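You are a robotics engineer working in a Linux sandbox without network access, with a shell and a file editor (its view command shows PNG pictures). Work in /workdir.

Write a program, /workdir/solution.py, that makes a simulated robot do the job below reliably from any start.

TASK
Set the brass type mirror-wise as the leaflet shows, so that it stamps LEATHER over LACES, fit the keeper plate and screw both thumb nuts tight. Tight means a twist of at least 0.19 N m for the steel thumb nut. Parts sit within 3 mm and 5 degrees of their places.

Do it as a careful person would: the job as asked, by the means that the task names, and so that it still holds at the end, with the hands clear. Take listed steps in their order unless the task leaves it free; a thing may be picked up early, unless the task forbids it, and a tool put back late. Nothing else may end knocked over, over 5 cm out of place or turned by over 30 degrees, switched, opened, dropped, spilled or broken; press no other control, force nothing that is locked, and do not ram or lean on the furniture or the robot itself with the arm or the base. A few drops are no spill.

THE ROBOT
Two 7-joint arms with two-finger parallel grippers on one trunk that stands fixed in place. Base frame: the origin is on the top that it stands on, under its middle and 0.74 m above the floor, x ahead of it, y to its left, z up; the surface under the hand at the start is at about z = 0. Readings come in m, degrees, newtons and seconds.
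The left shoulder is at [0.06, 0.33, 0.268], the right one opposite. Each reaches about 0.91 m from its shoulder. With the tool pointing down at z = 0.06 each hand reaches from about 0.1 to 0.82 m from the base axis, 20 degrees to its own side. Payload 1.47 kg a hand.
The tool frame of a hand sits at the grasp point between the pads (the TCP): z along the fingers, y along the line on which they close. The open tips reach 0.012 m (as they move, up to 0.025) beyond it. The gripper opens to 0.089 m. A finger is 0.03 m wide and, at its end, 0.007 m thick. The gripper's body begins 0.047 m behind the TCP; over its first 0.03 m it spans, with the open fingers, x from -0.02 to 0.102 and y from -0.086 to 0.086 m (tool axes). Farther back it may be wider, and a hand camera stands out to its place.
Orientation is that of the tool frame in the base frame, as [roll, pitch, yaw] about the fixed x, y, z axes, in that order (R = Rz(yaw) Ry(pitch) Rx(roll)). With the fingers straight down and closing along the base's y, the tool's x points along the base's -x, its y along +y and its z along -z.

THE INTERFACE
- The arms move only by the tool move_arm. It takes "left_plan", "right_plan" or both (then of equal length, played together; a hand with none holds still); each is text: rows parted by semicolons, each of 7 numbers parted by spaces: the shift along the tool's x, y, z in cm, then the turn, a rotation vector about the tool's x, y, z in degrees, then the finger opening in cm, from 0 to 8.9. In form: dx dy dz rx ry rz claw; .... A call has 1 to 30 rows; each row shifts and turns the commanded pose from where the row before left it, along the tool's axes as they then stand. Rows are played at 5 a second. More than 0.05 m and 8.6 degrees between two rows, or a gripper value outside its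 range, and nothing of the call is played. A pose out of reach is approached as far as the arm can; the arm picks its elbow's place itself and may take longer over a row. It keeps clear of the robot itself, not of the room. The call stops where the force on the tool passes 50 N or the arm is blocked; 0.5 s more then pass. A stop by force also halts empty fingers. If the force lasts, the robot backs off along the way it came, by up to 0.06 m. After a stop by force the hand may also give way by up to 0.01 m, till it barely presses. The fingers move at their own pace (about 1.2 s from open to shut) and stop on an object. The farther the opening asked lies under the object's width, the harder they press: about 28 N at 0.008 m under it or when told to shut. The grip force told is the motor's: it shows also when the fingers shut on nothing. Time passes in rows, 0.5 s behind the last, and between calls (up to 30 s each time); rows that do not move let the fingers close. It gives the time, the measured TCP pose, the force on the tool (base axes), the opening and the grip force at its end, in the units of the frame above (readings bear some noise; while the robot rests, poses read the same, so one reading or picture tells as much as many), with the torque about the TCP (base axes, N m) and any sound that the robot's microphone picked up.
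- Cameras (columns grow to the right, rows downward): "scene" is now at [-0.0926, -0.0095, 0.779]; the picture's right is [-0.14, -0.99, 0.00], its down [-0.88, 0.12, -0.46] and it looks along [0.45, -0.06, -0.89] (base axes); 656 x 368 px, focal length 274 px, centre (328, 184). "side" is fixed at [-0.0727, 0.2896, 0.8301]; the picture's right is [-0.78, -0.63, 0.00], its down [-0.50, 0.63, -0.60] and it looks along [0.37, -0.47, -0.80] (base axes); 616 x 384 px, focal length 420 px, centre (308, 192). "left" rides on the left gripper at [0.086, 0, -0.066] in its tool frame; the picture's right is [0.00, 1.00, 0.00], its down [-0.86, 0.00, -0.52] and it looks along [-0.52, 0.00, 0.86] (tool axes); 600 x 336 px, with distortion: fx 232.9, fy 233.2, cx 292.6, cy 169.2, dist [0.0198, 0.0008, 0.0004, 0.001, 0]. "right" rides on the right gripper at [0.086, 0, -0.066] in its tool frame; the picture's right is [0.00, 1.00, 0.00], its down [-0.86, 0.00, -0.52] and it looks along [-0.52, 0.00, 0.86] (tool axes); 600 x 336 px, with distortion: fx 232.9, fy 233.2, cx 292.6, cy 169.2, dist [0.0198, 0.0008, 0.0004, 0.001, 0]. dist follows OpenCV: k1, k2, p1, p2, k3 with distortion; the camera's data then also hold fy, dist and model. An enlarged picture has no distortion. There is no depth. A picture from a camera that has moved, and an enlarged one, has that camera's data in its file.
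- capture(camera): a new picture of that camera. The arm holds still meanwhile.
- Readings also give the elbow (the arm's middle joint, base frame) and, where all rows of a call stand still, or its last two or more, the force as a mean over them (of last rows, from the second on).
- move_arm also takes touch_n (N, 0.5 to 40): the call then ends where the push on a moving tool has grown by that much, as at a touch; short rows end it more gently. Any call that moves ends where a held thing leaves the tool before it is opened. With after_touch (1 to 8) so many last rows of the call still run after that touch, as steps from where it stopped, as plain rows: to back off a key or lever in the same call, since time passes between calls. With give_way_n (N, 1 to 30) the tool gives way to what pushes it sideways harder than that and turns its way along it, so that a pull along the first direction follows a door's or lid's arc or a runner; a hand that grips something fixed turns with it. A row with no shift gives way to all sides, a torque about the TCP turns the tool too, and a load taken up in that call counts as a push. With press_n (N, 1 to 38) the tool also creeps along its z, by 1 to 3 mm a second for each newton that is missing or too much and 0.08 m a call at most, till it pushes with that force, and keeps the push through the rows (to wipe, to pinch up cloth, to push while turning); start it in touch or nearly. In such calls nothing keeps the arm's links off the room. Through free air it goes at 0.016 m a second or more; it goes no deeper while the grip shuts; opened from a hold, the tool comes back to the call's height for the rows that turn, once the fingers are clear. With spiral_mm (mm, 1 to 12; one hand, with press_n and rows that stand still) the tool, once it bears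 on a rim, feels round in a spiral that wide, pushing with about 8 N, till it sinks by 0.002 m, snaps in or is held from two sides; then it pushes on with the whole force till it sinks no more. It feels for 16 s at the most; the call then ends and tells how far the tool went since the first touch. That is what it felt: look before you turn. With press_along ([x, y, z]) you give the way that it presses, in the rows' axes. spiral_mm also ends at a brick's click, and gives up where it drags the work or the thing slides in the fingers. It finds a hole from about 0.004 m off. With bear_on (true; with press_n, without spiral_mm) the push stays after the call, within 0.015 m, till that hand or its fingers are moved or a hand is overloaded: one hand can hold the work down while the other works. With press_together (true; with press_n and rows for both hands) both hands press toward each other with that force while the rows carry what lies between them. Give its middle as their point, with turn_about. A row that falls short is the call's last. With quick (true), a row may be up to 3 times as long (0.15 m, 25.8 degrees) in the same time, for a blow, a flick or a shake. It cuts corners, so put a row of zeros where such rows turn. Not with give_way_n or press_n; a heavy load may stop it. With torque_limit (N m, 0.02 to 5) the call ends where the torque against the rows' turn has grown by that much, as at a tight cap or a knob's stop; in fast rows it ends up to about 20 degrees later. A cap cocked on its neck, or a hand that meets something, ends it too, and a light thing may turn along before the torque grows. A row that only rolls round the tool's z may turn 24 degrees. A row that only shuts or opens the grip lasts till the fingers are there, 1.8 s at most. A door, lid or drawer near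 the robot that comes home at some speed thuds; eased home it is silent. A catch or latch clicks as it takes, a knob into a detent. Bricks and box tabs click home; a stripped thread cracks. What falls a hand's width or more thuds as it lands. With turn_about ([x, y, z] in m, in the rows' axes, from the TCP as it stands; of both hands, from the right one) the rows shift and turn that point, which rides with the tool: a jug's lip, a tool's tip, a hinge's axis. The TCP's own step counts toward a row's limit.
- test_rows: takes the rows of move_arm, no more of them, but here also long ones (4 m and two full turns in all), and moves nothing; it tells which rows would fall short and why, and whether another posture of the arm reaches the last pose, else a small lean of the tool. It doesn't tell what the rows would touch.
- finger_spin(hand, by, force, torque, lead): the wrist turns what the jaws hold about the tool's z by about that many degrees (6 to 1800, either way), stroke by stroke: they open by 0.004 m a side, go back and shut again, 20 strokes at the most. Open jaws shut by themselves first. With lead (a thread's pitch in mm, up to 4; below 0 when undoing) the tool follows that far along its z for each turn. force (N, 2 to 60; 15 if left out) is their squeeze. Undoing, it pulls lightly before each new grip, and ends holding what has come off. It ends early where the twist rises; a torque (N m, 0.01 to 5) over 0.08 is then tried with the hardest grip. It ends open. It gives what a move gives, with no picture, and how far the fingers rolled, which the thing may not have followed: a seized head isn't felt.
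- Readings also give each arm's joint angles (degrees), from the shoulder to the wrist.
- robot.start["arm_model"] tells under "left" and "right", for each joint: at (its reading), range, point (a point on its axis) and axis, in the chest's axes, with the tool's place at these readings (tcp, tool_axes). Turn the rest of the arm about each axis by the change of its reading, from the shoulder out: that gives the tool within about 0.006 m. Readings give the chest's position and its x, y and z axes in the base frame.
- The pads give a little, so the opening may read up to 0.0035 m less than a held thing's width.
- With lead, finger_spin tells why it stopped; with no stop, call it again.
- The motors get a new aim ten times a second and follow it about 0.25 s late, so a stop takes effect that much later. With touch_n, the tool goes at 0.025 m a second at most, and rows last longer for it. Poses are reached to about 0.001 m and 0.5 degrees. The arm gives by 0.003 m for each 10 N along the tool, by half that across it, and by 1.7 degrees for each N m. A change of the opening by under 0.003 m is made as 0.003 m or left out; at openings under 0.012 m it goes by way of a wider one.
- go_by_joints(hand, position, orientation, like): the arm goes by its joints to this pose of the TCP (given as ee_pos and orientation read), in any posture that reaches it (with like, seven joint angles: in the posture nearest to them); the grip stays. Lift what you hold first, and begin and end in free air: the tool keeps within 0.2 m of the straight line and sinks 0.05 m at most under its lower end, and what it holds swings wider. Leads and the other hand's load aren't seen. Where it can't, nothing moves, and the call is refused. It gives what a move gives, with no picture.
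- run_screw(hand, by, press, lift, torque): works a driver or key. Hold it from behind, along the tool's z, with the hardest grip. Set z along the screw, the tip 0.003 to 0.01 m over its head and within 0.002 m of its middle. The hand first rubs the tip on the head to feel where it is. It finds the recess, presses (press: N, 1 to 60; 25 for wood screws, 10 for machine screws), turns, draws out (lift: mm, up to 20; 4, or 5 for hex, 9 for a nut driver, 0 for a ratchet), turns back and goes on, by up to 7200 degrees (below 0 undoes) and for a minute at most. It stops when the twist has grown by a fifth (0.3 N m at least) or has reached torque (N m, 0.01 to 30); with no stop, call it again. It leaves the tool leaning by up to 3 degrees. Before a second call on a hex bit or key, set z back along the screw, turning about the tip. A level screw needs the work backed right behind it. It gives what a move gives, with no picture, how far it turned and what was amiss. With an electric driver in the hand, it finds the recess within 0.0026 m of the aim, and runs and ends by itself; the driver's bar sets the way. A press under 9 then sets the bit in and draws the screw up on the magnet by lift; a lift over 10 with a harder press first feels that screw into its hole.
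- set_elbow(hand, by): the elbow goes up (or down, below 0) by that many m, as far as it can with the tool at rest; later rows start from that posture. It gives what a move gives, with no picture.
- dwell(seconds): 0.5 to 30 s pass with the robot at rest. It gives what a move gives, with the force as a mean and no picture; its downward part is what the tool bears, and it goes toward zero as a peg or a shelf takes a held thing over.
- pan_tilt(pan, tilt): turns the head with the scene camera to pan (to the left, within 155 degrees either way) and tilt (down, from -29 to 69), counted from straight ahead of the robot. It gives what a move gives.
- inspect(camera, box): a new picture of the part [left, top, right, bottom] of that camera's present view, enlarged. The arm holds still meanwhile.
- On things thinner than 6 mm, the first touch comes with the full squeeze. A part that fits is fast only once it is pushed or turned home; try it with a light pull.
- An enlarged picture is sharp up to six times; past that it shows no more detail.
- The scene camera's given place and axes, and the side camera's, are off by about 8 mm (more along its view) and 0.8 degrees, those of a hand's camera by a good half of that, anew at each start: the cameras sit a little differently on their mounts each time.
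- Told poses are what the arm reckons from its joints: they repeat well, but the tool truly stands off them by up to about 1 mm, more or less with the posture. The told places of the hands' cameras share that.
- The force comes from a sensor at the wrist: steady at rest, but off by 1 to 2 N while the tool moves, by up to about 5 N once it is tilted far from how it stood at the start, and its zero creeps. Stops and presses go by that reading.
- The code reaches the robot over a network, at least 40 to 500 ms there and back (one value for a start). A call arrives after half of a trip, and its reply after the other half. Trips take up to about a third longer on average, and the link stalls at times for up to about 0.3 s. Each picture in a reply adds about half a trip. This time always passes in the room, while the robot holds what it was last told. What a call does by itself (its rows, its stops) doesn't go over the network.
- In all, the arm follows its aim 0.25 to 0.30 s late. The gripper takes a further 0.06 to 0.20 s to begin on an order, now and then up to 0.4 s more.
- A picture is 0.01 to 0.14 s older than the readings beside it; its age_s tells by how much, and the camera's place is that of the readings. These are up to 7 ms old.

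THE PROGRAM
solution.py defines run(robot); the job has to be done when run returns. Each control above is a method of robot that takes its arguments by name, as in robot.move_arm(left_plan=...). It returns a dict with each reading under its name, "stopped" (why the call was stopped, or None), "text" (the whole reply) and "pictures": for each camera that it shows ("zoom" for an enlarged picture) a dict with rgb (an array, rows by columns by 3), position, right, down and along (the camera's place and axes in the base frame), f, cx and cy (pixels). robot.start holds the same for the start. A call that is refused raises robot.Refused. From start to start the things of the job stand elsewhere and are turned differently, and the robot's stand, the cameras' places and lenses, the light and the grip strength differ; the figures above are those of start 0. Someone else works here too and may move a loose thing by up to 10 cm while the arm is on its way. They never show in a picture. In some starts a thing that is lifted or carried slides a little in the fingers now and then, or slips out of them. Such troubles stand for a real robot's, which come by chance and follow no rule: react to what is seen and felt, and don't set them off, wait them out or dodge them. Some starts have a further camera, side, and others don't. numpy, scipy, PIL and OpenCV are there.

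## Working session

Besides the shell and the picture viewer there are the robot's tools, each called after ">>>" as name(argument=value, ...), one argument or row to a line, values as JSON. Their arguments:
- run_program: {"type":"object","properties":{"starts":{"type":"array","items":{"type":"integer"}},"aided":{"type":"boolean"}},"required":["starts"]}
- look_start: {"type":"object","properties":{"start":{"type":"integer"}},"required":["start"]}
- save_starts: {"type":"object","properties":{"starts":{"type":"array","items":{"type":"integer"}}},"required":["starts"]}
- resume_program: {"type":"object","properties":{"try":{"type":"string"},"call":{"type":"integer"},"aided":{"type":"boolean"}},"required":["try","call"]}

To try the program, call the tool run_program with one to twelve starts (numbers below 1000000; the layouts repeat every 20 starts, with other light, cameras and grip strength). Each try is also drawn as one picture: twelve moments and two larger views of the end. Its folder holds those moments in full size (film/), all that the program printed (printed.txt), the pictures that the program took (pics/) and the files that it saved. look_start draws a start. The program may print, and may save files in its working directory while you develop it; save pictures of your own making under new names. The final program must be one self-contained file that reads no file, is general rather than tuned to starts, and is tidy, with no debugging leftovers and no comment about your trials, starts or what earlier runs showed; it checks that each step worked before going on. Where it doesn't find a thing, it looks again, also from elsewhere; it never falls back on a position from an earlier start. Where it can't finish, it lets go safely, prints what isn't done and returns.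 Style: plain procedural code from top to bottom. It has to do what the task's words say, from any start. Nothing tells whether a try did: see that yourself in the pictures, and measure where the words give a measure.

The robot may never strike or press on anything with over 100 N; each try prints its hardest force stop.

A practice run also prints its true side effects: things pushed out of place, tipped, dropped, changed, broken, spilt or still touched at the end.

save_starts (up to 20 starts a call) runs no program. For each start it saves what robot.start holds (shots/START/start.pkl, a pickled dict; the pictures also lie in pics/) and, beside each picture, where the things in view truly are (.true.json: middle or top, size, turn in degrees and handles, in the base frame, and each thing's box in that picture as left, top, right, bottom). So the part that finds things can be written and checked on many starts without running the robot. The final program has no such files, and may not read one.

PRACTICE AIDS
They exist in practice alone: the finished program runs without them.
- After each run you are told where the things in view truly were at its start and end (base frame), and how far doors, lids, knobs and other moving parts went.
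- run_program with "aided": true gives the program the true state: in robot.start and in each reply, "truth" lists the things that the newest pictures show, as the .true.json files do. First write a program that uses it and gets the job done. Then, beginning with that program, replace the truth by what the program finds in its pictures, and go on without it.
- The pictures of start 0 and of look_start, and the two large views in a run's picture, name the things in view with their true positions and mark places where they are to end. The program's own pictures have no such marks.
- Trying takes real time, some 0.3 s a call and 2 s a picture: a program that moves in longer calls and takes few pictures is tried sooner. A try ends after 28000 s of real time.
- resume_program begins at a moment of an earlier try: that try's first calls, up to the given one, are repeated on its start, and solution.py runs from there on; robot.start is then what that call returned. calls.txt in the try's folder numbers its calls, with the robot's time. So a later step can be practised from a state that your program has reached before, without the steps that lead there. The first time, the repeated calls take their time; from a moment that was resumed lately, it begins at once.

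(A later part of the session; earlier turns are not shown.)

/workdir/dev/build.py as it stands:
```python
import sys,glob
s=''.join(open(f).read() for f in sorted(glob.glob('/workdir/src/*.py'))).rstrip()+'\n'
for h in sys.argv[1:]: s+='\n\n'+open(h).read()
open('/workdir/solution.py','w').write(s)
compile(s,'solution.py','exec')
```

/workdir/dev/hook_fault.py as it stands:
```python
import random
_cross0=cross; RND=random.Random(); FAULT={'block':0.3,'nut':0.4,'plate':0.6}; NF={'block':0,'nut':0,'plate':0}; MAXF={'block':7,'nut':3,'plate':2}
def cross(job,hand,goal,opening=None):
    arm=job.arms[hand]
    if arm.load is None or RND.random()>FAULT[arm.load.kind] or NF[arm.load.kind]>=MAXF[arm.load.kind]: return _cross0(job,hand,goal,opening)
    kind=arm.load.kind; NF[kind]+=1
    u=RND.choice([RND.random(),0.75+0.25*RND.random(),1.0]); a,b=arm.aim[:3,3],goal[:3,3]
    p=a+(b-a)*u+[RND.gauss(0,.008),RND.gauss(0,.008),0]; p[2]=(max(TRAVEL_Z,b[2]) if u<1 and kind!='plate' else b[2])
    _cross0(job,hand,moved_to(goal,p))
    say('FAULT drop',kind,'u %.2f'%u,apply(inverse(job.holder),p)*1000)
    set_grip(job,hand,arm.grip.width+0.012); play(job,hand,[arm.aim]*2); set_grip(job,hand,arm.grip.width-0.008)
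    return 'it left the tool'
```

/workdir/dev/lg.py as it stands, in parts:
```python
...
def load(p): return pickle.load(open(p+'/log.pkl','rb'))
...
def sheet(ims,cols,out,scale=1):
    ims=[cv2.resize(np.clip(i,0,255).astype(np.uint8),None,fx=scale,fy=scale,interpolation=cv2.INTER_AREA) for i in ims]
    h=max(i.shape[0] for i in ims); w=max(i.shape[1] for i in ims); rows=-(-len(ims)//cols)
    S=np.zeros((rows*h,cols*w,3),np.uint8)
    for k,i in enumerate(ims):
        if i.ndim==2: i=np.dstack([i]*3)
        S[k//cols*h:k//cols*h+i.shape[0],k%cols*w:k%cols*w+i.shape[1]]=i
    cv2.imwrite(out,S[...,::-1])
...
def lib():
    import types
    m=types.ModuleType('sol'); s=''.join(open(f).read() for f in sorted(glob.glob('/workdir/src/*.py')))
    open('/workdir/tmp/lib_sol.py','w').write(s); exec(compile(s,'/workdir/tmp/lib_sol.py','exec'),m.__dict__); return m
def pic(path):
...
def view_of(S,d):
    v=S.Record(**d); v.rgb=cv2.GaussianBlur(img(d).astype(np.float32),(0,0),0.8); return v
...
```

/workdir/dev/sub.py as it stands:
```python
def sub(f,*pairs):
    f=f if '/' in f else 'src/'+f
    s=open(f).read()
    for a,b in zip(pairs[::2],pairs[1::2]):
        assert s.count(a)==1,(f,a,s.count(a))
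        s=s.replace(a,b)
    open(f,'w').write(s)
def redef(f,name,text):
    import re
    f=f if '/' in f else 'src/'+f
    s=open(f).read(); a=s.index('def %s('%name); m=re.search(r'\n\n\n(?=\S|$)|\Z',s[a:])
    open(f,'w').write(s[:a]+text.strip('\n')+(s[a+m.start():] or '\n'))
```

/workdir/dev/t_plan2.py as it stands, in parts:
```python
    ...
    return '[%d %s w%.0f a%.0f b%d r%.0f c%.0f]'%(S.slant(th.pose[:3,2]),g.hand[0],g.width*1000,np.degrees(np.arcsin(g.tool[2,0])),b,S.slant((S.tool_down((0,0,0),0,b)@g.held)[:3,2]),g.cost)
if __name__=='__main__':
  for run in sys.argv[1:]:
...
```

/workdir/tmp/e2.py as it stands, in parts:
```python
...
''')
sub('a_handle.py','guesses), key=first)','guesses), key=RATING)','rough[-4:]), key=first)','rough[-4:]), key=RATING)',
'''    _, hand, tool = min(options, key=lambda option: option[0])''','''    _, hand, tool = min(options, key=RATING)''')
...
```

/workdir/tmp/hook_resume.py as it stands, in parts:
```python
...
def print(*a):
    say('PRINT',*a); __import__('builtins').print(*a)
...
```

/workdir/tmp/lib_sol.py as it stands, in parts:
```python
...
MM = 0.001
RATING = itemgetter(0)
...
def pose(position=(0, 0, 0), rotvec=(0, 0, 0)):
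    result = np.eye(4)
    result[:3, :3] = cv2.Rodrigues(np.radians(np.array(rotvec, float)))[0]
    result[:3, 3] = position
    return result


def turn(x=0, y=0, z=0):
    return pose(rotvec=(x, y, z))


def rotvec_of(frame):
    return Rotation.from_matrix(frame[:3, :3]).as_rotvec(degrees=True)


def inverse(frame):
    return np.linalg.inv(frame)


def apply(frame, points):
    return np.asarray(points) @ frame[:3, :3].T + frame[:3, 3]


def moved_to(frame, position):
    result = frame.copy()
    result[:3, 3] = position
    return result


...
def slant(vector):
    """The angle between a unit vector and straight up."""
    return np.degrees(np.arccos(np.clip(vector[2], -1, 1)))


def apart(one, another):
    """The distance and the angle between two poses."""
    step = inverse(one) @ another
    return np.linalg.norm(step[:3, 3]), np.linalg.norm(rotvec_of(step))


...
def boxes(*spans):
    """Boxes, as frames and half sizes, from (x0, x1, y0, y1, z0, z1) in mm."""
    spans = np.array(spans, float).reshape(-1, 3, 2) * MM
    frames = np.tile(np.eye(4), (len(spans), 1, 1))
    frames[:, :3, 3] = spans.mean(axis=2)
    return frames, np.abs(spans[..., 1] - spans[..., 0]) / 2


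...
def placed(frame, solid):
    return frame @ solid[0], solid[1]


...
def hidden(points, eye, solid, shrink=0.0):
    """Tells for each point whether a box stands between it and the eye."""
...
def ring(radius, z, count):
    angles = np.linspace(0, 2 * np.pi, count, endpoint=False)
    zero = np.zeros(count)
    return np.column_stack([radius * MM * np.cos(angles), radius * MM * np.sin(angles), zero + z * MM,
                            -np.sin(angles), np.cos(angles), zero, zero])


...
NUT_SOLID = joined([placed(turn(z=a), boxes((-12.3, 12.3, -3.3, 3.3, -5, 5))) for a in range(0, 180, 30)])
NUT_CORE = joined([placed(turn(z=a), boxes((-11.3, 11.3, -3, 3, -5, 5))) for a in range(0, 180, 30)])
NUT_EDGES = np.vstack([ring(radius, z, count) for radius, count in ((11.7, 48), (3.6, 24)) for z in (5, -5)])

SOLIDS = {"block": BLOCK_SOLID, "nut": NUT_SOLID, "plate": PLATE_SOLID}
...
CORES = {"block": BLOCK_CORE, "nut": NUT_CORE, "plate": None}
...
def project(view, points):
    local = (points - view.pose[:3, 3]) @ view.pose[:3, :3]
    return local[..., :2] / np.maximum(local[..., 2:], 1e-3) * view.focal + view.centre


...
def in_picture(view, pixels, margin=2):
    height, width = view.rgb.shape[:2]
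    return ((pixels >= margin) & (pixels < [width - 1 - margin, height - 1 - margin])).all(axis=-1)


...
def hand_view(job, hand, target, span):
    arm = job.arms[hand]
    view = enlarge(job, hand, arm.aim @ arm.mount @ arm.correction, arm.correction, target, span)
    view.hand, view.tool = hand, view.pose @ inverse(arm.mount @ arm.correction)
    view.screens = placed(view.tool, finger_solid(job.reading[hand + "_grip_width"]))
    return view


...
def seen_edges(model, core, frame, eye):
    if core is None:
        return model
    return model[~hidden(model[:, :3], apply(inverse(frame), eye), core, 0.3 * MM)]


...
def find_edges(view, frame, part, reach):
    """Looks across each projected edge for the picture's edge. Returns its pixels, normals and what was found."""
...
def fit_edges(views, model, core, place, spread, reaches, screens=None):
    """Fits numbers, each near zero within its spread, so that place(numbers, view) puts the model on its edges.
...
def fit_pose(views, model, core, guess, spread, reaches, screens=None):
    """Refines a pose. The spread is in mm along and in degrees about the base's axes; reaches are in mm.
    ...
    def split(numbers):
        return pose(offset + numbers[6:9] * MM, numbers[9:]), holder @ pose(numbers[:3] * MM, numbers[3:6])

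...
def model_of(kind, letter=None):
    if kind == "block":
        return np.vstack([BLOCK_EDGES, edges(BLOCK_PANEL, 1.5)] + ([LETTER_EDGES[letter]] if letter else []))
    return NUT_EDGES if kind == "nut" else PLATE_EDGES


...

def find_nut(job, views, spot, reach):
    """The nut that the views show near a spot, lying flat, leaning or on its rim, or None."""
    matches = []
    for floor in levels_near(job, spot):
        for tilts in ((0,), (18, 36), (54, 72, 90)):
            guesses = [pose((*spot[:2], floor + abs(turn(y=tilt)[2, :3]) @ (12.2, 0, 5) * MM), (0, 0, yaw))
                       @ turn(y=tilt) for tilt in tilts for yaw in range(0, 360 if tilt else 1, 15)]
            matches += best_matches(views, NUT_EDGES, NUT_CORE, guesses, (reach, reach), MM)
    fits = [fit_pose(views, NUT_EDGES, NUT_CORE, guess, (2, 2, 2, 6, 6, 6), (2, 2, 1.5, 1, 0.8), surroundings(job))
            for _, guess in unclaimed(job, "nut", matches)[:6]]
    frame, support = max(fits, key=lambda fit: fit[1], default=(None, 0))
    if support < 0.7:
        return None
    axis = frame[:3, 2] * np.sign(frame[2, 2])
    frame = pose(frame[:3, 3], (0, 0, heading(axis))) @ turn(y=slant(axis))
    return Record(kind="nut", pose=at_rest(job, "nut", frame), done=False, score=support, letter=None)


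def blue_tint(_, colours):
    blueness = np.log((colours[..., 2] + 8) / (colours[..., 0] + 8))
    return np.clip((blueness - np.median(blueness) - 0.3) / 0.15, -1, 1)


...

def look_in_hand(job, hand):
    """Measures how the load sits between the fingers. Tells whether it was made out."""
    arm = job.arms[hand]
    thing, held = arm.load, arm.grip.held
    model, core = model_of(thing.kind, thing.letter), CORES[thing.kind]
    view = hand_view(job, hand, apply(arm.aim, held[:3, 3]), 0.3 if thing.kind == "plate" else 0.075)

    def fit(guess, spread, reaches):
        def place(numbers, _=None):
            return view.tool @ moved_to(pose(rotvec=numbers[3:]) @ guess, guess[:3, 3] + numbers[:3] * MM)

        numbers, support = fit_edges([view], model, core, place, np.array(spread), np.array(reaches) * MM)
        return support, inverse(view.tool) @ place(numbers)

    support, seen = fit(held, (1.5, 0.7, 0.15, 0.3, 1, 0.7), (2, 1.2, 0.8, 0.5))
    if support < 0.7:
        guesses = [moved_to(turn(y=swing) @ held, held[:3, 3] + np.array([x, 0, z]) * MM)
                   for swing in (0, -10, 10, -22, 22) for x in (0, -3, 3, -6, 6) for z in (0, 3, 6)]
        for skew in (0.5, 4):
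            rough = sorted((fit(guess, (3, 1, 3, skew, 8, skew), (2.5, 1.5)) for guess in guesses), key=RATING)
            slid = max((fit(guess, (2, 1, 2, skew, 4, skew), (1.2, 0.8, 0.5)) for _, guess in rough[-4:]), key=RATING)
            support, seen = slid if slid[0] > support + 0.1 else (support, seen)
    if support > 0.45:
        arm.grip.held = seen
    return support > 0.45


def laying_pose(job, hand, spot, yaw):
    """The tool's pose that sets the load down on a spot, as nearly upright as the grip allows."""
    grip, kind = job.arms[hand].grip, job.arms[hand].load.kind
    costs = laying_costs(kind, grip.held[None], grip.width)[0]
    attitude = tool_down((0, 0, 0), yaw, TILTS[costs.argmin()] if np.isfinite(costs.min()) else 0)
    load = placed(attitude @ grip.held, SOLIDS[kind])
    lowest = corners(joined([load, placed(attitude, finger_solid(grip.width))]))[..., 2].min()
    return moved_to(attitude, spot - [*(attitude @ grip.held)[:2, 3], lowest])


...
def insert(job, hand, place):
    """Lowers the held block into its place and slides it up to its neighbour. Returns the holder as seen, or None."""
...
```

```bash
cd /workdir && tail -n +18 runs/021_start109/log.txt | head -70 | cut -c1-200
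```

```text
1157.9 c35  pick nut None [ 317. -312.    5.] tilt0 yaw-17.9 s0.92 | right w25 open34 tilt0 cost1.6 held [ 0.  0. 23.]
1176.2 c47      move right {'touch_n': 10} err [ 0.2  0.7 -0.8] F [ 0.3 -0.3 -0.2] w23.2 
1177.5 c48  = pick True w23.2
1177.5 c48  start_nut -1
1184.6 c54    in hand True shift [-1.5  0.  -0. ] rot [ 0.  -0.3  0. ] sup 0.72 TRUE-EST [-1.1 -0.1  0.4]
1184.6 c55    = sight_holder [-0.3 -0.5  0. ] [-0.   0.   0.2] sup 1.00 TRUE-EST [-0.4  0.3 -1. ]
1194.5 c59      move right {'touch_n': 5} err [-0.7 -0.1 -0.2] F [-0.7 -0.4  0.4] w23.2 TOUCH
1197.2 c62    in hand True shift [-0.2  0.  -0. ] rot [-0.  -0.1 -0. ] sup 0.72 TRUE-EST [-0.7  1.   0. ]
1197.2 c62  = start_nut False
1197.2 c62  put_down right
1199.5 c64    in hand True shift [ 0.1 -0.   0. ] rot [-0.   0.4 -0. ] sup 0.81 TRUE-EST [-0.6  0.7 -0.2]
1205.0 c66      move right {'touch_n': 4} err [0.6 0.1 3.9] F [-0.4 -0.1  0.7] w23.2 TOUCH
1218.0 c78    = examine [ 356.2 -135.1] -> nut None [ 358.  -134.6   19. ] tilt180 yaw-105.6 s0.93
1229.4 c85  = track_holder [0. 0. 0.] [0. 0. 0.]
1229.4 c85  rearrange nut None [ 358.  -134.6   19. ] tilt180 yaw-105.6 s0.93
1229.4 c85    pick nut None [ 358.  -134.6   19. ] tilt180 yaw-105.6 s0.93 | right w25 open34 tilt65 cost36.7 held [-12.5   0.   23. ]
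1252.1 c96        move right {'touch_n': 10} err [-0.1  0.8  0.2] F [ 0.8 -1.  -0.3] w23.6 
1253.4 c97    = pick True w23.6
1253.4 c97    put_down right
1259.2 c101     in hand True shift [ 1.4 -0.2  4.7] rot [ 0.  22.3  0. ] sup 0.75 TRUE-EST [-1.1  0.2  1.7]
1265.9 c103       move right {'touch_n': 4} err [-0.3 -0.2  4.6] F [ 0.3 -0.6  1.2] w23.6 TOUCH
1278.8 c115     = examine [ 371.4 -195. ] -> nut None [ 374.5 -201.    19. ] tilt180 yaw-57.1 s0.91
1278.8 c115 rearrange nut None [ 374.5 -201.    19. ] tilt180 yaw-57.1 s0.91
1278.8 c115   pick nut None [ 374.5 -201.    19. ] tilt180 yaw-57.1 s0.91 | left w25 open34 tilt65 cost35.9 held [-12.5   0.   23. ]
1315.1 c134       move left {'touch_n': 10} err [ 0.4 -0.  -0.3] F [ 0.8  0.2 -0.8] w23.2 
1316.5 c135   = pick True w23.2
1316.5 c135   put_down left
1321.8 c139     in hand True shift [ 2.3 -0.4  0.8] rot [-0.  -1.2 -0. ] sup 0.77 TRUE-EST [ 0.7  1.2 -1.3]
1328.2 c141       move left {'touch_n': 4} err [-0.1 -0.   4.5] F [1.3 0.1 0.6] w23.2 TOUCH
1343.6 c153     = examine [ 431.3 -179.8] -> nut None [ 430.  -178.1   26. ] tilt90 yaw31.0 s0.73
1343.6 c153 rearrange nut None [ 430.  -178.1   26. ] tilt90 yaw31.0 s0.73
1343.6 c153   pick nut None [ 430.  -178.1   26. ] tilt90 yaw31.0 s0.73 | left w25 open34 tilt15 cost3.5 held [-11.  -0.  23.]
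1365.2 c164       move left {'touch_n': 10} err [-0.8  0.4  0.2] F [ 0.8 -0.1 -1.1] w23.2 
1366.5 c165   = pick True w23.2
1366.5 c165   put_down left
1375.2 c170     in hand True shift [-0.6 -0.6  0. ] rot [-0.  -0.6 -0.1] sup 0.86 TRUE-EST [-0.7  0.1 -0.1]
1380.4 c172       move left {'touch_n': 4} err [ 0.4 -1.   4.1] F [0.9 0.4 0.5] w23.2 TOUCH
1394.6 c184     = examine [ 386.2 -135. ] -> nut None [ 388.3 -135.4   19. ] tilt0 yaw-105.3 s0.95
1394.6 c184 pick nut None [ 388.3 -135.4   19. ] tilt0 yaw-105.3 s0.95 | left w25 open34 tilt0 cost1.1 held [ 0.  0. 23.]
1413.0 c194     move left {'touch_n': 10} err [-0.2 -0.2  0.7] F [ 0.9  0.1 -1.3] w24.4 
1414.4 c195 = pick True w24.4
1414.4 c195 start_nut -1
1419.1 c199   in hand True shift [-0.4 -0.7  0. ] rot [-0.  0. -0.] sup 0.88 TRUE-EST [-1.5  0.7 -0.8]
1419.1 c200   = sight_holder [0.2 0.2 0. ] [-0.  0.  0.] sup 0.94 TRUE-EST [-0.8 -0.2 -1. ]
1428.3 c205     move left {'touch_n': 5} err [ 0.  -0.2  6.5] F [ 0.9  0.  -0.3] w23.2 TOUCH
1428.3 c205 = start_nut True
1428.3 c205 tighten left
1428.3 c206   spin {'hand': 'left', 'by': 360, 'lead': 1, 'torque': 0.28} z 67.4 [350.  -73.3] j7 -163.1 None {'fingers rolled': 360.0, 'strokes': 3} strokes: 3
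1450.4 c209   spin {'hand': 'left', 'by': 360, 'lead': 1, 'torque': 0.28} z 61.0 [350.2 -73.1] j7 -158.3 None {'fingers rolled': 360.0, 'strokes': 3} strokes: 3
1480.5 c212   spin {'hand': 'left', 'by': 360, 'lead': 1, 'torque': 0.28} z 61.4 [350.  -72.9] j7 -157.2 None {'fingers rolled': 360.0, 'strokes': 3} strokes: 3
1510.9 c215   spin {'hand': 'left', 'by': 360, 'lead': 1, 'torque': 0.28} z 61.4 [349.7 -72.7] j7 -156.5 None {'fingers rolled': 360.0, 'strokes': 3} strokes: 3
1541.4 c218   spin {'hand': 'left', 'by': 360, 'lead': 1, 'torque': 0.28} z 61.6 [350.5 -73.5] j7 -156.7 None {'fingers rolled': 360.0, 'strokes': 3} strokes: 3
1571.0 c221   spin {'hand': 'left', 'by': 360, 'lead': 1, 'torque': 0.28} z 61.2 [349.8 -72.4] j7 -156.7 None {'fingers rolled': 360.0, 'strokes': 3} strokes: 3
1601.2 c224   spin {'hand': 'left', 'by': 360, 'lead': 1, 'torque': 0.28} z 62.3 [349.7 -72.6] j7 -10.1 the twist at the wrist rose to the torque asked for {'fingers rolled': 10.0, 'strokes': 2} stopp
1624.3 c227   spin {'hand': 'left', 'by': 360, 'lead': 1, 'torque': 0.28} z 62.1 [349.7 -72.6] j7 -11.0 the twist at the wrist rose to the torque asked for {'fingers rolled': 1.0, 'strokes': 2} stoppe
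1642.4 c230 = tighten tight
1654.8 c239 = nut_on_stud nut None [349.7 -73.2  38.8] tilt1 yaw0.0 s0.89
1664.9 c245 end cpu 28 elbow -0.42
```

```bash
cd /workdir && cat dev/t_sh.py; python3 dev/t_sh.py runs/021_start109 101 139 153
```

```text
import sys; sys.path.insert(0,'/workdir/dev')
from lg import *
S=lib(); L,J=load(sys.argv[1]); ims=[]
for tag,call,views,extra in L:
    if str(call) not in sys.argv[2:]: continue
    for d in views:
        v=view_of(S,d); job=[x for x in extra if hasattr(x,'arms')][0]
        hand=extra[0] if isinstance(extra[0],str) else 'left'; arm=job.arms[hand]
        im=draw(S,v,arm.holder,np.vstack([S.HOLDER_OUTLINE,S.HOLDER_SLOTS]),col=(0,255,0))
        if arm.load is not None: im=draw(S,v,v.tool@(extra[2] if tag=='inhand' else arm.grip.held),S.model_of(arm.load.kind,arm.load.letter),S.CORES[arm.load.kind],im)
        for t in job.things: im=draw(S,v,t.pose,S.model_of(t.kind,t.letter),S.CORES[t.kind],im,col=(0,120,255))
        ims.append(im)
sheet(ims,2,'/workdir/tmp/m.png',1)
```

View /workdir/tmp/m.png

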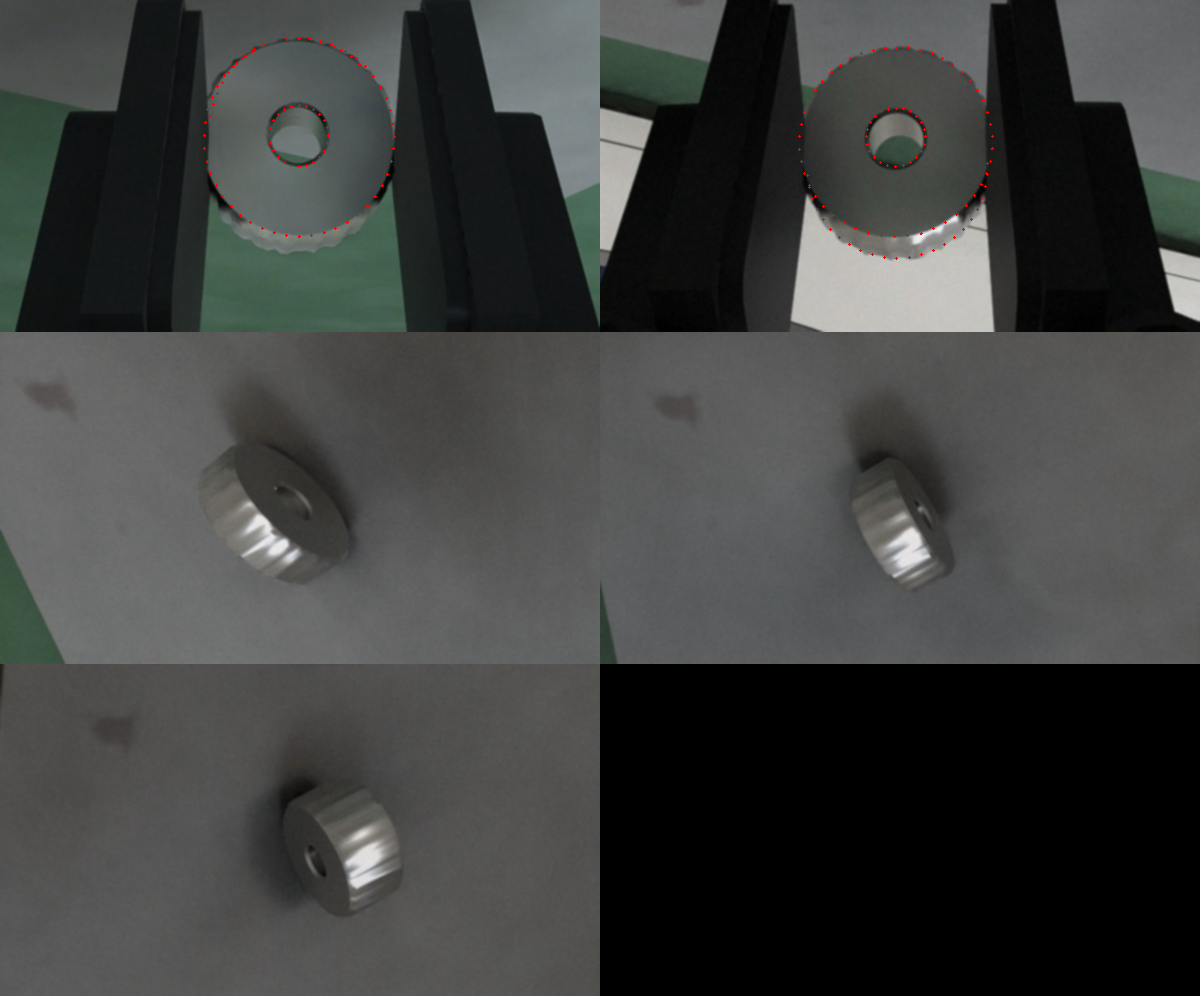

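```bash
cd /workdir && cat > tmp/t_nutmargin.py <<'EOF'
import sys; sys.path.insert(0,'dev')
from lg import *
import re
from multiprocessing import Pool
S=lib(); np.set_printoptions(precision=1,suppress=True)
src=open('tmp/lib_sol.py').read(); a=src.index('def find_nut'); b=src.index('def blue_tint')
exec(src[a:b].replace('support < 0.7','support < 0.01'),S.__dict__)
def one(r):
    L,J=load(r); out=[]
    ex={int(m[1]):m[2] for m in re.finditer(r' c(\d+) +.*?= examine \[.*?\] -> (.*)',open(r+'/log.txt').read())}
    for tag,call,views,extra in L:
        if tag!='look' or call not in ex or len(views)<2: continue
        if ex[call].startswith('block') and call%4: continue
        J=extra[1]; vs=[view_of(S,d) for d in views]
        n=S.find_nut(J,vs,extra[0],0.02)
        out.append((r[5:],call,ex[call][:60],None if n is None else (round(n.score,2),round(S.slant(n.pose[:3,2])))))
    return out
if __name__=='__main__':
    with Pool(4) as p: R=sum(p.map(one,sorted(glob.glob('runs/01[789]*')+glob.glob('runs/021*'))),[])
    for k in ('nut','None','block'):
        print(k,sorted([x[3] for x in R if x[2].startswith(k) and x[3]],reverse=k!='nut')[:30])
EOF
nproc; time python3 tmp/t_nutmargin.py 2>&1 | sed 's/np.float64//g'
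```

```text
2
multiprocessing.pool.RemoteTraceback: 
"""
Traceback (most recent call last):
  File "/workdir/tmp/t_nutmargin.py", line 15, in one
    n=S.find_nut(J,vs,extra[0],0.02)
  File "<string>", line 4, in find_nut
  File "/workdir/tmp/lib_sol.py", line 853, in levels_near
    frames, halves = joined([fixtures(job)] + [placed(thing.pose, HULLS[thing.kind]) for thing in bearers])
                             ~~~~~~~~^^^^^
  File "/workdir/tmp/lib_sol.py", line 335, in fixtures
    return joined([TABLE_SOLID, placed(job.bench, joined([BOARD_SOLID, RESTS_SOLID])),
                                       ^^^^^^^^^
AttributeError: 'types.SimpleNamespace' object has no attribute 'bench'
"""

The above exception was the direct cause of the following exception:

Traceback (most recent call last):
  File "/workdir/tmp/t_nutmargin.py", line 19, in <module>
    with Pool(4) as p: R=sum(p.map(one,sorted(glob.glob('runs/01[789]*')+glob.glob('runs/021*'))),[])
                             ~~~~~^^^^^^^^^^^^^^^^^^^^^^^^^^^^^^^^^^^^^^^^^^^^^^^^^^^^^^^^^^^^^^^
AttributeError: 'types.SimpleNamespace' object has no attribute 'bench'
real	0m43.286s
user	1m3.104s
sys	0m0.193s
```

```bash
cd /workdir && sed -i "s/        J=extra\[1\]; vs=/        J=extra[1]; J.bench=getattr(J,'bench',J.holder); vs=/; s/Pool(4)/Pool(2)/" tmp/t_nutmargin.py && time python3 tmp/t_nutmargin.py 2>&1 | sed 's/np.float64//g'
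```

```text
nut [(0.73, 90), (0.81, 56), (0.86, 0), (0.89, 0), (0.9, 0), (0.91, 0), (0.91, 0), (0.92, 0), (0.92, 0), (0.93, 0), (0.93, 0), (0.94, 0), (0.95, 0), (0.96, 0)]
None [(0.68, 73), (0.67, 69), (0.66, 82), (0.66, 70), (0.65, 73), (0.65, 71), (0.65, 70), (0.61, 71), (0.6, 73), (0.55, 59), (0.52, 73), (0.51, 85), (0.42, 86), (0.34, 71), (0.34, 67), (0.27, 54), (0.19, 59), (0.11, 53)]
block [(0.67, 78), (0.67, 70), (0.63, 89), (0.6, 89), (0.59, 89), (0.54, 90), (0.54, 90), (0.52, 71), (0.51, 87), (0.51, 86), (0.49, 76), (0.49, 75), (0.48, 68), (0.48, 34), (0.44, 76), (0.44, 70), (0.43, 87), (0.43, 71), (0.37, 68)]
real	0m41.001s
user	1m3.743s
sys	0m0.150s
```

```bash
cd /workdir && cat > tmp/t_rim.py <<'EOF'
import sys; sys.path.insert(0,'dev')
from lg import *
S=lib(); np.set_printoptions(precision=2,suppress=True)
L,J=load('runs/021_start109')
ims=[]
for tag,call,views,extra in L:
    if tag=='look' and call==153:
        vs=[view_of(S,d) for d in views]; n=S.find_nut(extra[1],vs,extra[0],0.02); print(n.score)
        for v in vs:
            im=np.clip(v.rgb*1.6,0,255).astype(np.uint8).copy()
            part=S.seen_edges(S.NUT_EDGES,S.NUT_CORE,n.pose,v.pose[:3,3])
            px,ac,found=S.find_edges(v,n.pose,part,0.8e-3); pr=S.project(v,S.apply(n.pose,part[:,:3]))
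            c=pr.mean(0).astype(int); im=cv2.resize(im[c[1]-90:c[1]+90,c[0]-90:c[0]+90],None,fx=3,fy=3)
            for p,q,f in zip(pr,px,found):
                cv2.circle(im,tuple(((p-c+90.33)*3).astype(int)),2,(0,255,0) if f else (255,0,0),-1)
            ims.append(im)
sheet(ims,3,'tmp/m.png',0.8)
EOF
python3 tmp/t_rim.py
```

```text
0.7306397306397306
```

View /workdir/tmp/m.png

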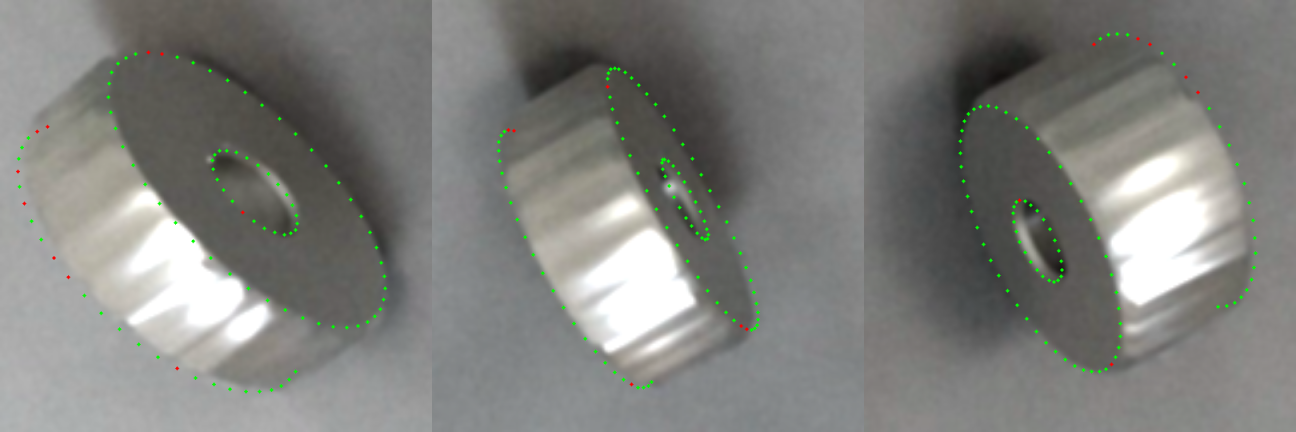

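```bash
cd /workdir && cat > tmp/t_rim2.py <<'EOF'
import sys,re; sys.path.insert(0,'dev')
from lg import *
S=lib(); np.set_printoptions(precision=2,suppress=True,linewidth=200)
cases=[]
for r in sorted(glob.glob('runs/01[789]*')+glob.glob('runs/021*')):
    L,J=load(r)
    ex={int(m[1]):m[2] for m in re.finditer(r' c(\d+) +.*?= examine \[.*?\] -> (.*)',open(r+'/log.txt').read())}
    for tag,call,views,extra in L:
        if tag=='look' and ex.get(call,'').startswith('nut') and len(views)>1:
            J=extra[1]; J.bench=getattr(J,'bench',J.holder); vs=[view_of(S,d) for d in views]; n=S.find_nut(J,vs,extra[0],0.02)
            cases.append((S.slant(n.pose[:3,2]),vs,n.pose))
cases.sort(key=lambda c:-c[0]); cases=cases[:8]
for R,z,r,zz in [(11.7,5,3.6,5)]+[(R,z,r,zz) for R in (11.7,11.9,12.1) for z in (4.8,4.6,4.4) for r,zz in((3.6,4.8),(3.4,4.6))]:
    M=np.vstack([S.ring(a,s*b,c) for a,b,c in((R,z,48),(r,zz,24)) for s in(1,-1)])
    f=[S.fit_pose(vs,M,S.placed(np.eye(4),(S.NUT_CORE[0],S.NUT_CORE[1]*[1,1,z/5])),p,(2,2,2,6,6,6),(1.5,1,0.8)) for _,vs,p in cases]
    print(R,z,r,zz,np.array([x[1] for x in f]),'dz',np.round(np.mean([(x[0][2,3]-c[2][2,3])*1000 for x,c in zip(f[2:],cases[2:])]),2))
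EOF
python3 tmp/t_rim2.py
```

```text
11.7 5 3.6 5 [0.73 0.81 0.91 0.87 0.84 0.9  0.9  0.9 ] dz -0.31
11.7 4.8 3.6 4.8 [0.82 0.83 0.9  0.86 0.86 0.89 0.88 0.93] dz -0.09
11.7 4.8 3.4 4.6 [0.85 0.87 0.94 0.88 0.88 0.89 0.89 0.92] dz -0.19
11.7 4.6 3.6 4.8 [0.83 0.77 0.89 0.87 0.88 0.85 0.87 0.9 ] dz 0.11
11.7 4.6 3.4 4.6 [0.83 0.81 0.91 0.88 0.9  0.86 0.86 0.91] dz -0.03
11.7 4.4 3.6 4.8 [0.69 0.7  0.75 0.81 0.75 0.78 0.83 0.76] dz 0.26
11.7 4.4 3.4 4.6 [0.67 0.67 0.69 0.7  0.72 0.7  0.74 0.78] dz 0.17
11.9 4.8 3.6 4.8 [0.8  0.83 0.9  0.88 0.87 0.91 0.83 0.89] dz -0.37
11.9 4.8 3.4 4.6 [0.82 0.84 0.92 0.88 0.91 0.9  0.86 0.92] dz -0.5
11.9 4.6 3.6 4.8 [0.83 0.82 0.89 0.86 0.86 0.88 0.79 0.92] dz -0.15
11.9 4.6 3.4 4.6 [0.83 0.78 0.89 0.86 0.89 0.86 0.81 0.91] dz -0.3
11.9 4.4 3.6 4.8 [0.68 0.73 0.79 0.8  0.81 0.8  0.79 0.86] dz 0.03
11.9 4.4 3.4 4.6 [0.71 0.76 0.81 0.76 0.87 0.83 0.78 0.81] dz -0.16
12.1 4.8 3.6 4.8 [0.7  0.78 0.82 0.79 0.82 0.78 0.71 0.83] dz -0.48
12.1 4.8 3.4 4.6 [0.68 0.75 0.83 0.78 0.84 0.8  0.71 0.82] dz -0.63
12.1 4.6 3.6 4.8 [0.74 0.77 0.79 0.79 0.81 0.84 0.73 0.81] dz -0.39
12.1 4.6 3.4 4.6 [0.78 0.76 0.81 0.79 0.83 0.83 0.74 0.84] dz -0.51
12.1 4.4 3.6 4.8 [0.71 0.78 0.79 0.76 0.77 0.82 0.73 0.79] dz -0.19
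12.1 4.4 3.4 4.6 [0.68 0.79 0.8  0.74 0.79 0.84 0.77 0.76] dz -0.36
```

```bash
cd /workdir && cat > tmp/e4.py <<'EOF'
import sys; sys.path.insert(0,'dev')
from sub import *
sub('3_shapes.py','boxes((-11.3, 11.3, -3, 3, -5, 5))','boxes((-11.3, 11.3, -3, 3, -4.7, 4.7))',
'''NUT_EDGES = np.vstack([ring(radius, z, count) for radius, count in ((11.7, 48), (3.6, 24)) for z in (5, -5)])
''','''NUT_EDGES = np.vstack([ring(11.7, 4.75, 48), ring(11.7, -4.75, 48), ring(3.45, 4.65, 24), ring(3.45, -4.65, 24)])
''')
redef('a_handle.py','look_in_hand','''
def look_in_hand(job, hand):
    """Measures how the load sits between the fingers. Tells whether it was made out."""
    arm = job.arms[hand]
    thing, held = arm.load, arm.grip.held
    model, core = model_of(thing.kind, thing.letter), CORES[thing.kind]
    view = hand_view(job, hand, apply(arm.aim, held[:3, 3]), 0.3 if thing.kind == "plate" else 0.075)

    def fit(guess, spread, reaches):
        """A pose near the guess, rated by its support and by how little it has turned since it was gripped."""
        def place(numbers, _=None):
            return view.tool @ moved_to(pose(rotvec=numbers[3:]) @ guess, guess[:3, 3] + numbers[:3] * MM)

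        numbers, support = fit_edges([view], model, core, place, np.array(spread), np.array(reaches) * MM)
        frame = inverse(view.tool) @ place(numbers)
        return support - apart(held, frame)[1] / 200, frame

    rating, seen = fit(held, (1.5, 0.7, 0.15, 0.3, 1, 0.7), (2, 1.2, 0.8, 0.5))
    guesses = [moved_to(turn(y=swing) @ held, held[:3, 3] + np.array([x, 0, z]) * MM)
               for swing in (0, -10, 10, -22, 22) for x in (0, -3, 3, -6, 6) for z in (0, 3, 6)]
    for swing, skew in ((1, 0.5), (6, 0.5), (6, 4)):  # it may have slid, swung round between the pads, or sit askew
        if rating < 0.7:
            rough = sorted((fit(guess, (3, 1, 3, skew, swing, skew), (2.5, 1.5)) for guess in guesses), key=RATING)
            fine = [fit(guess, (2, 1, 2, skew, swing, skew), (1.2, 0.8, 0.5)) for _, guess in rough[-4:]]
            rating, seen = max([(rating, seen)] + [f for f in fine if f[0] > rating + 0.08], key=RATING)
    if rating > 0.45:
        arm.grip.held = seen
    return rating > 0.45
''')
EOF
python3 tmp/e4.py; cat > tmp/t_inhand.py <<'EOF'
import sys,re; sys.path.insert(0,'dev')
from lg import *
S=lib(); np.set_printoptions(precision=1,suppress=True,linewidth=200)
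src=open('tmp/lib_sol.py').read(); a=src.index('def look_in_hand'); b=src.index('def laying_pose')
exec(src[a:b].replace('return rating > 0.45','return rating'),S.__dict__)
for r in sorted(sum([glob.glob(p) for p in sys.argv[1:]],[])):
    L,J=load(r)
    for tag,call,views,extra in L:
        if tag!='inhand': continue
        hand,J,old=extra; arm=J.arms[hand]; h0=arm.grip.held; v=view_of(S,views[0]); S.hand_view=lambda *a:v
        k=S.look_in_hand(J,hand); new=arm.grip.held
        d,an=S.apart(old,new)
        if k<0.72 or d>0.0005 or an>1.5 or S.apart(h0,new)[1]>3: print(r[5:],call,arm.load.kind,'%.2f'%k,'new',(new-h0)[:3,3]*1000,S.rotvec_of(new@S.inverse(h0)),'old',(old-h0)[:3,3]*1000,S.rotvec_of(old@S.inverse(h0)))
EOF
time python3 tmp/t_inhand.py 'runs/01[789]*' 'runs/021*'
```

```text
017_start4 266 block 0.87 new [0.2 1.1 0.7] [ 0.1 -0.1 -0.1] old [ 1.2  1.  -0.4] [-0.  -0.9  0.1]
017_start4 409 block 0.71 new [0.6 0.2 0. ] [ 0.   0.4 -0. ] old [0.6 0.2 0. ] [ 0.   0.4 -0. ]
017_start4 693 block 0.79 new [ 0.8 -0.3  0.2] [1.4 3.  0.4] old [-0.5 -0.   0. ] [-0.  -0.4 -0. ]
017_start4 785 plate 0.48 new [1.4 0.8 0. ] [ 0. -0. -0.] old [1.5 0.8 0. ] [ 0. -0. -0.]
019_start101 476 block 0.81 new [1.1 0.1 1.6] [-0.2  0.1  0.1] old [ 2.7 -0.4 -0.3] [-0.1  1.2  0.2]
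019_start101 565 block 0.70 new [ 0.2 -0.1 -1.6] [-0.  -3.5 -0. ] old [-2.9  0.2  0.8] [-0.  -4.2  0. ]
019_start101 911 plate 0.64 new [ 0.9 -0.5 -1. ] [-0.3 -0.2 -0. ] old [ 0.9 -0.5 -1. ] [-0.2 -0.2 -0. ]
019_start107 638 block 0.71 new [ 0.6 -0.3  0. ] [ 0.   0.4 -0.1] old [ 0.6 -0.3 -0. ] [ 0.   0.4 -0. ]
019_start107 869 block 0.71 new [-1.6  0.5  2.5] [ 0.6 -0.4 -0.2] old [ 1.   1.  -0.7] [  0.  -23.   -0.2]
019_start107 907 block 0.87 new [-0.5 -0.1 -0.8] [ 0.   0.6 -0. ] old [-1.4 -0.1 -0. ] [ 0.  -0.3 -0.1]
019_start107 943 block 0.80 new [-1.3  0.2 -0. ] [ 6.9 -3.3 -0.6] old [0. 0. 0.] [ 0. -0.  0.]
019_start107 1078 block 0.47 new [ 1.9  0.6 -0.4] [0.  4.8 0.1] old [0. 0. 0.] [0. 0. 0.]
019_start107 1083 block 0.44 new [0. 0. 0.] [0. 0. 0.] old [0. 0. 0.] [0. 0. 0.]
019_start107 1352 plate 0.68 new [0.2 1.2 0.1] [ 0.  -0.8 -0.1] old [0.2 1.2 0.1] [ 0.  -0.9 -0.1]
019_start107 1462 nut 0.77 new [-0.5  1.2 -0. ] [ 0.1 -0.2 -0.2] old [-1.6  1.3  1.4] [ 0.1 -0.7 -0.2]
019_start109 368 block 0.82 new [-1.3 -0.7  1.5] [-0.2  0.1  0. ] old [ 3.  -0.  -0.3] [-0.1 18.5  0.2]
019_start109 396 block 0.82 new [-3.1 -0.6  2.9] [-0.1 -0.1 -0. ] old [0.4 0.2 0. ] [-0.   0.   0.1]
019_start109 540 block 0.87 new [-2.2 -0.7  1.6] [-0.1  0.2  0.1] old [-0.1 -0.7 -0.8] [-0.  -1.7  0.3]
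019_start109 707 plate 0.70 new [-0.5 -0.1 -0.6] [ 0.   0.4 -0.1] old [-0.5 -0.1 -0.6] [ 0.   0.4 -0.1]
019_start109 775 nut 0.67 new [-1.3  0.  -0. ] [ 0.  0. -0.] old [-1.2  0.  -0. ] [-0.  -0.1 -0. ]
021_start109 62 nut 0.68 new [-0.3 -0.  -0. ] [0.  0.3 0. ] old [-0.2  0.  -0. ] [-0.  -0.1 -0. ]
021_start109 101 nut 0.85 new [ 2.  -0.4  2. ] [0.  0.3 0. ] old [ 1.4 -0.2  4.7] [ 0.  22.3  0. ]
021_start109 170 nut 0.67 new [-0.5 -0.6  0. ] [-0.  -0.6 -0.1] old [-0.6 -0.6  0. ] [-0.  -0.6 -0.1]
real	0m19.331s
user	0m19.400s
sys	0m0.120s
```

```bash
cd /workdir && cat > tmp/t_ih2.py <<'EOF'
import sys,re; sys.path.insert(0,'dev')
from lg import *
S=lib(); ims=[]
for r,c in [a.split(':') for a in sys.argv[1:]]:
    L,J=load(glob.glob('runs/*'+r)[-1])
    for tag,call,views,extra in L:
        if tag!='inhand' or call!=int(c): continue
        hand,J,old=extra; arm=J.arms[hand]; v=view_of(S,views[0]); S.hand_view=lambda *a:v
        S.look_in_hand(J,hand); f=v.tool@arm.grip.held; t=arm.load
        part=S.seen_edges(S.model_of(t.kind,t.letter),S.CORES[t.kind],f,v.pose[:3,3]); P=S.apply(f,part[:,:3])
        part=part[S.in_picture(v,S.project(v,P),4)&~S.hidden(P,v.pose[:3,3],v.screens,-0.0005)]
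        px,ac,found=S.find_edges(v,f,part,0.5e-3); pr=S.project(v,S.apply(f,part[:,:3]))
        im=np.clip(255*(v.rgb/255)**0.7,0,255).astype(np.uint8).copy()
        sc=np.median((P-v.pose[:3,3])@v.pose[:3,2])/v.focal
        for p,q,ok in zip(pr,px,found): cv2.circle(im,tuple(np.round(p).astype(int)),1,(255,0,0) if not ok else (0,255,0) if np.linalg.norm(p-q)*sc<.00025 else (255,0,255),-1)
        ims.append(im)
sheet(ims,2,'tmp/m.png',1)
EOF
python3 tmp/t_ih2.py 017_start4:785 019_start101:911 019_start107:1078 019_start107:1083 019_start109:775 019_start101:565
```

```text
(no output)
```

View /workdir/tmp/m.png

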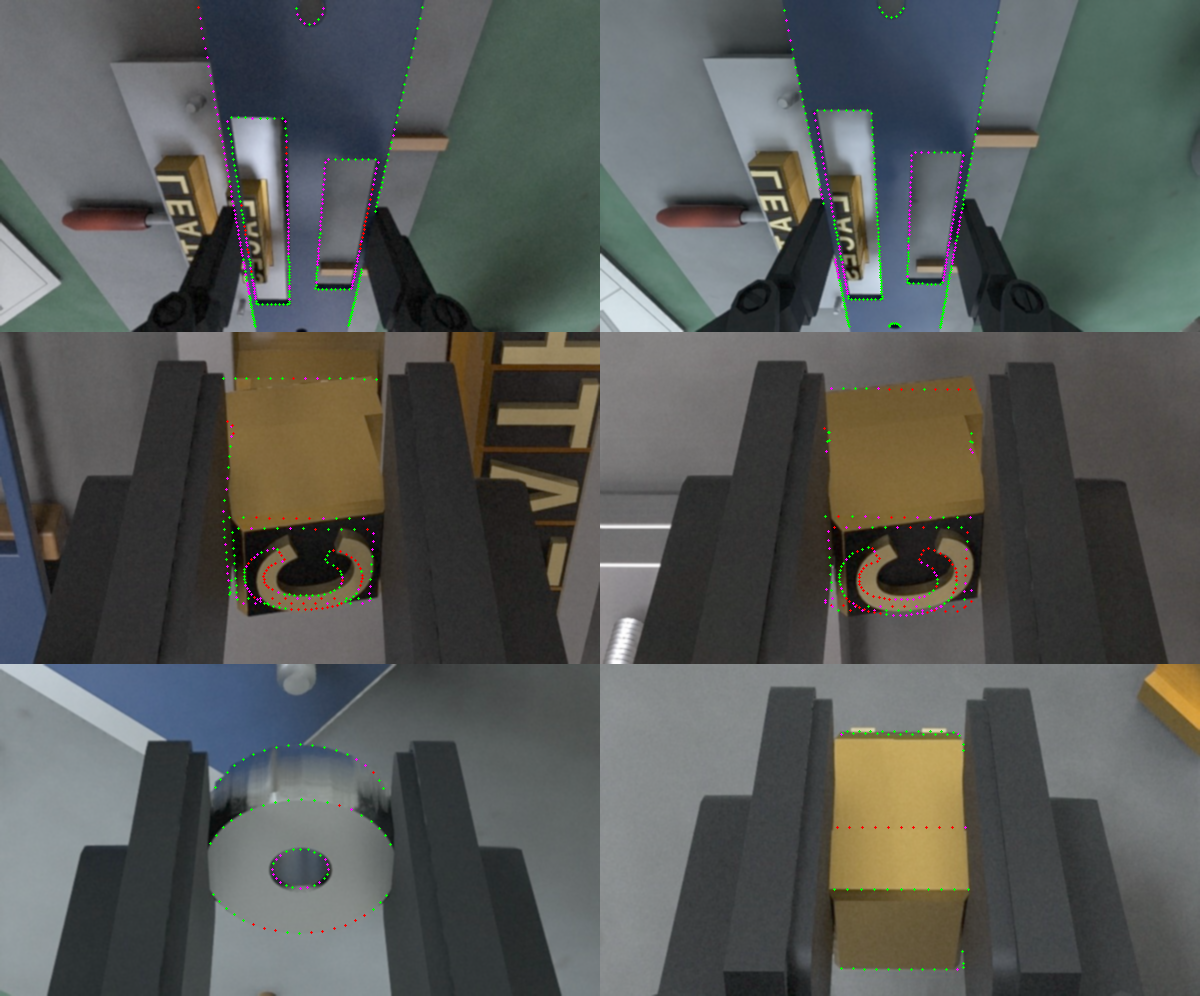

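```bash
cd /workdir && cat > tmp/e4.py <<'EOF'
import sys; sys.path.insert(0,'dev')
from sub import *
redef('a_handle.py','look_in_hand','''
def look_in_hand(job, hand):
    """Measures how the load sits between the fingers. Tells whether it was made out."""
    arm = job.arms[hand]
    thing, held = arm.load, arm.grip.held
    model, core = model_of(thing.kind, thing.letter), CORES[thing.kind]
    view = hand_view(job, hand, apply(arm.aim, held[:3, 3]), 0.3 if thing.kind == "plate" else 0.075)
    closing_in = (1.2, 0.8, 0.5) if thing.kind == "block" else (1.5, 1, 0.8)

    def fit(guess, spread, reaches):
        """A pose near the guess, rated by its support and by how little it has turned since it was gripped."""
        def place(numbers, _=None):
            return view.tool @ moved_to(pose(rotvec=numbers[3:]) @ guess, guess[:3, 3] + numbers[:3] * MM)

        numbers, support = fit_edges([view], model, core, place, np.array(spread), np.array(reaches) * MM)
        frame = inverse(view.tool) @ place(numbers)
        return support - apart(held, frame)[1] / 200, frame

    rating, seen = fit(held, (1.5, 0.7, 0.15, 0.3, 1, 0.7), (2, *closing_in))
    slid = (0.5, 1, 0.5), [(0, 0, 0)]  # how freely the load may turn in the fit, and turns to begin from
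    swung = (0.5, 6, 0.5), [(0, y, 0) for y in (0, -10, 10, -22, 22)]
    askew = (4, 6, 4), [(x, 0, z) for x in (0, -7, 7) for z in (0, -8, 8)]
    for play_room, turns in (slid, swung, askew):
        if rating < 0.7:
            guesses = [moved_to(turn(*angles) @ held, held[:3, 3] + np.array([x, 0, z]) * MM)
                       for angles in turns for x in (0, -3, 3, -6, 6) for z in (0, 3, 6)]
            rough = sorted((fit(guess, (3, 1, 3, *play_room), (2.5, 1.5)) for guess in guesses), key=RATING)
            rival = max((fit(guess, (2, 1, 2, *play_room), closing_in) for _, guess in rough[-4:]), key=RATING)
            rating, seen = rival if rival[0] > rating + 0.08 else (rating, seen)
    if rating > 0.5:
        arm.grip.held = seen
    return rating > 0.5
''')
EOF
python3 tmp/e4.py; sed -i "s/return rating > 0.45/return rating > 0.5/" tmp/t_inhand.py; time python3 tmp/t_inhand.py 'runs/01[789]*' 'runs/021*'
```

```text
017_start4 266 block 0.87 new [0.2 1.1 0.7] [ 0.1 -0.1 -0.1] old [ 1.2  1.  -0.4] [-0.  -0.9  0.1]
017_start4 409 block 0.71 new [0.6 0.2 0. ] [ 0.   0.4 -0. ] old [0.6 0.2 0. ] [ 0.   0.4 -0. ]
017_start4 693 block 0.79 new [ 0.8 -0.3  0.2] [1.4 3.  0.4] old [-0.5 -0.   0. ] [-0.  -0.4 -0. ]
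017_start4 785 plate 0.63 new [1.4 0.8 0.1] [ 0. -0. -0.] old [1.5 0.8 0. ] [ 0. -0. -0.]
019_start101 476 block 0.81 new [1.1 0.1 1.6] [-0.2  0.1  0.1] old [ 2.7 -0.4 -0.3] [-0.1  1.2  0.2]
019_start101 565 block 0.70 new [ 0.2 -0.1 -1.6] [-0.  -3.5 -0. ] old [-2.9  0.2  0.8] [-0.  -4.2  0. ]
019_start107 638 block 0.71 new [ 0.6 -0.3  0. ] [ 0.   0.4 -0.1] old [ 0.6 -0.3 -0. ] [ 0.   0.4 -0. ]
019_start107 869 block 0.71 new [-1.6  0.5  2.5] [ 0.6 -0.4 -0.2] old [ 1.   1.  -0.7] [  0.  -23.   -0.2]
019_start107 907 block 0.87 new [-0.5 -0.1 -0.8] [ 0.   0.6 -0. ] old [-1.4 -0.1 -0. ] [ 0.  -0.3 -0.1]
019_start107 943 block 0.80 new [-1.4  0.2  0. ] [ 6.9 -3.3 -0.5] old [0. 0. 0.] [ 0. -0.  0.]
019_start107 1078 block 0.75 new [ 1.   0.1 -0.3] [ 9.2 -0.3 -0.8] old [0. 0. 0.] [0. 0. 0.]
019_start107 1083 block 0.81 new [ 1.   0.  -0.2] [ 9.4 -0.1 -0.5] old [0. 0. 0.] [0. 0. 0.]
019_start107 1462 nut 0.90 new [-0.5  1.2 -0. ] [ 0.1 -0.2 -0.1] old [-1.6  1.3  1.4] [ 0.1 -0.7 -0.2]
019_start109 368 block 0.82 new [-1.3 -0.7  1.5] [-0.2  0.1  0. ] old [ 3.  -0.  -0.3] [-0.1 18.5  0.2]
019_start109 396 block 0.82 new [-3.1 -0.6  2.9] [-0.1 -0.1 -0. ] old [0.4 0.2 0. ] [-0.   0.   0.1]
019_start109 540 block 0.87 new [-2.2 -0.7  1.6] [-0.1  0.2  0.1] old [-0.1 -0.7 -0.8] [-0.  -1.7  0.3]
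019_start109 707 plate 0.72 new [-0.7  0.1 -0.1] [-0.1  0.1  0. ] old [-0.5 -0.1 -0.6] [ 0.   0.4 -0.1]
021_start109 101 nut 0.97 new [ 4.2 -0.4  0.3] [ 0.  -0.1  0. ] old [ 1.4 -0.2  4.7] [ 0.  22.3  0. ]
real	0m9.386s
user	0m9.495s
sys	0m0.088s
```

```bash
cd /workdir && python3 dev/build.py dev/hook_fault.py dev/hook_log.py
```

```text
(no output)
```

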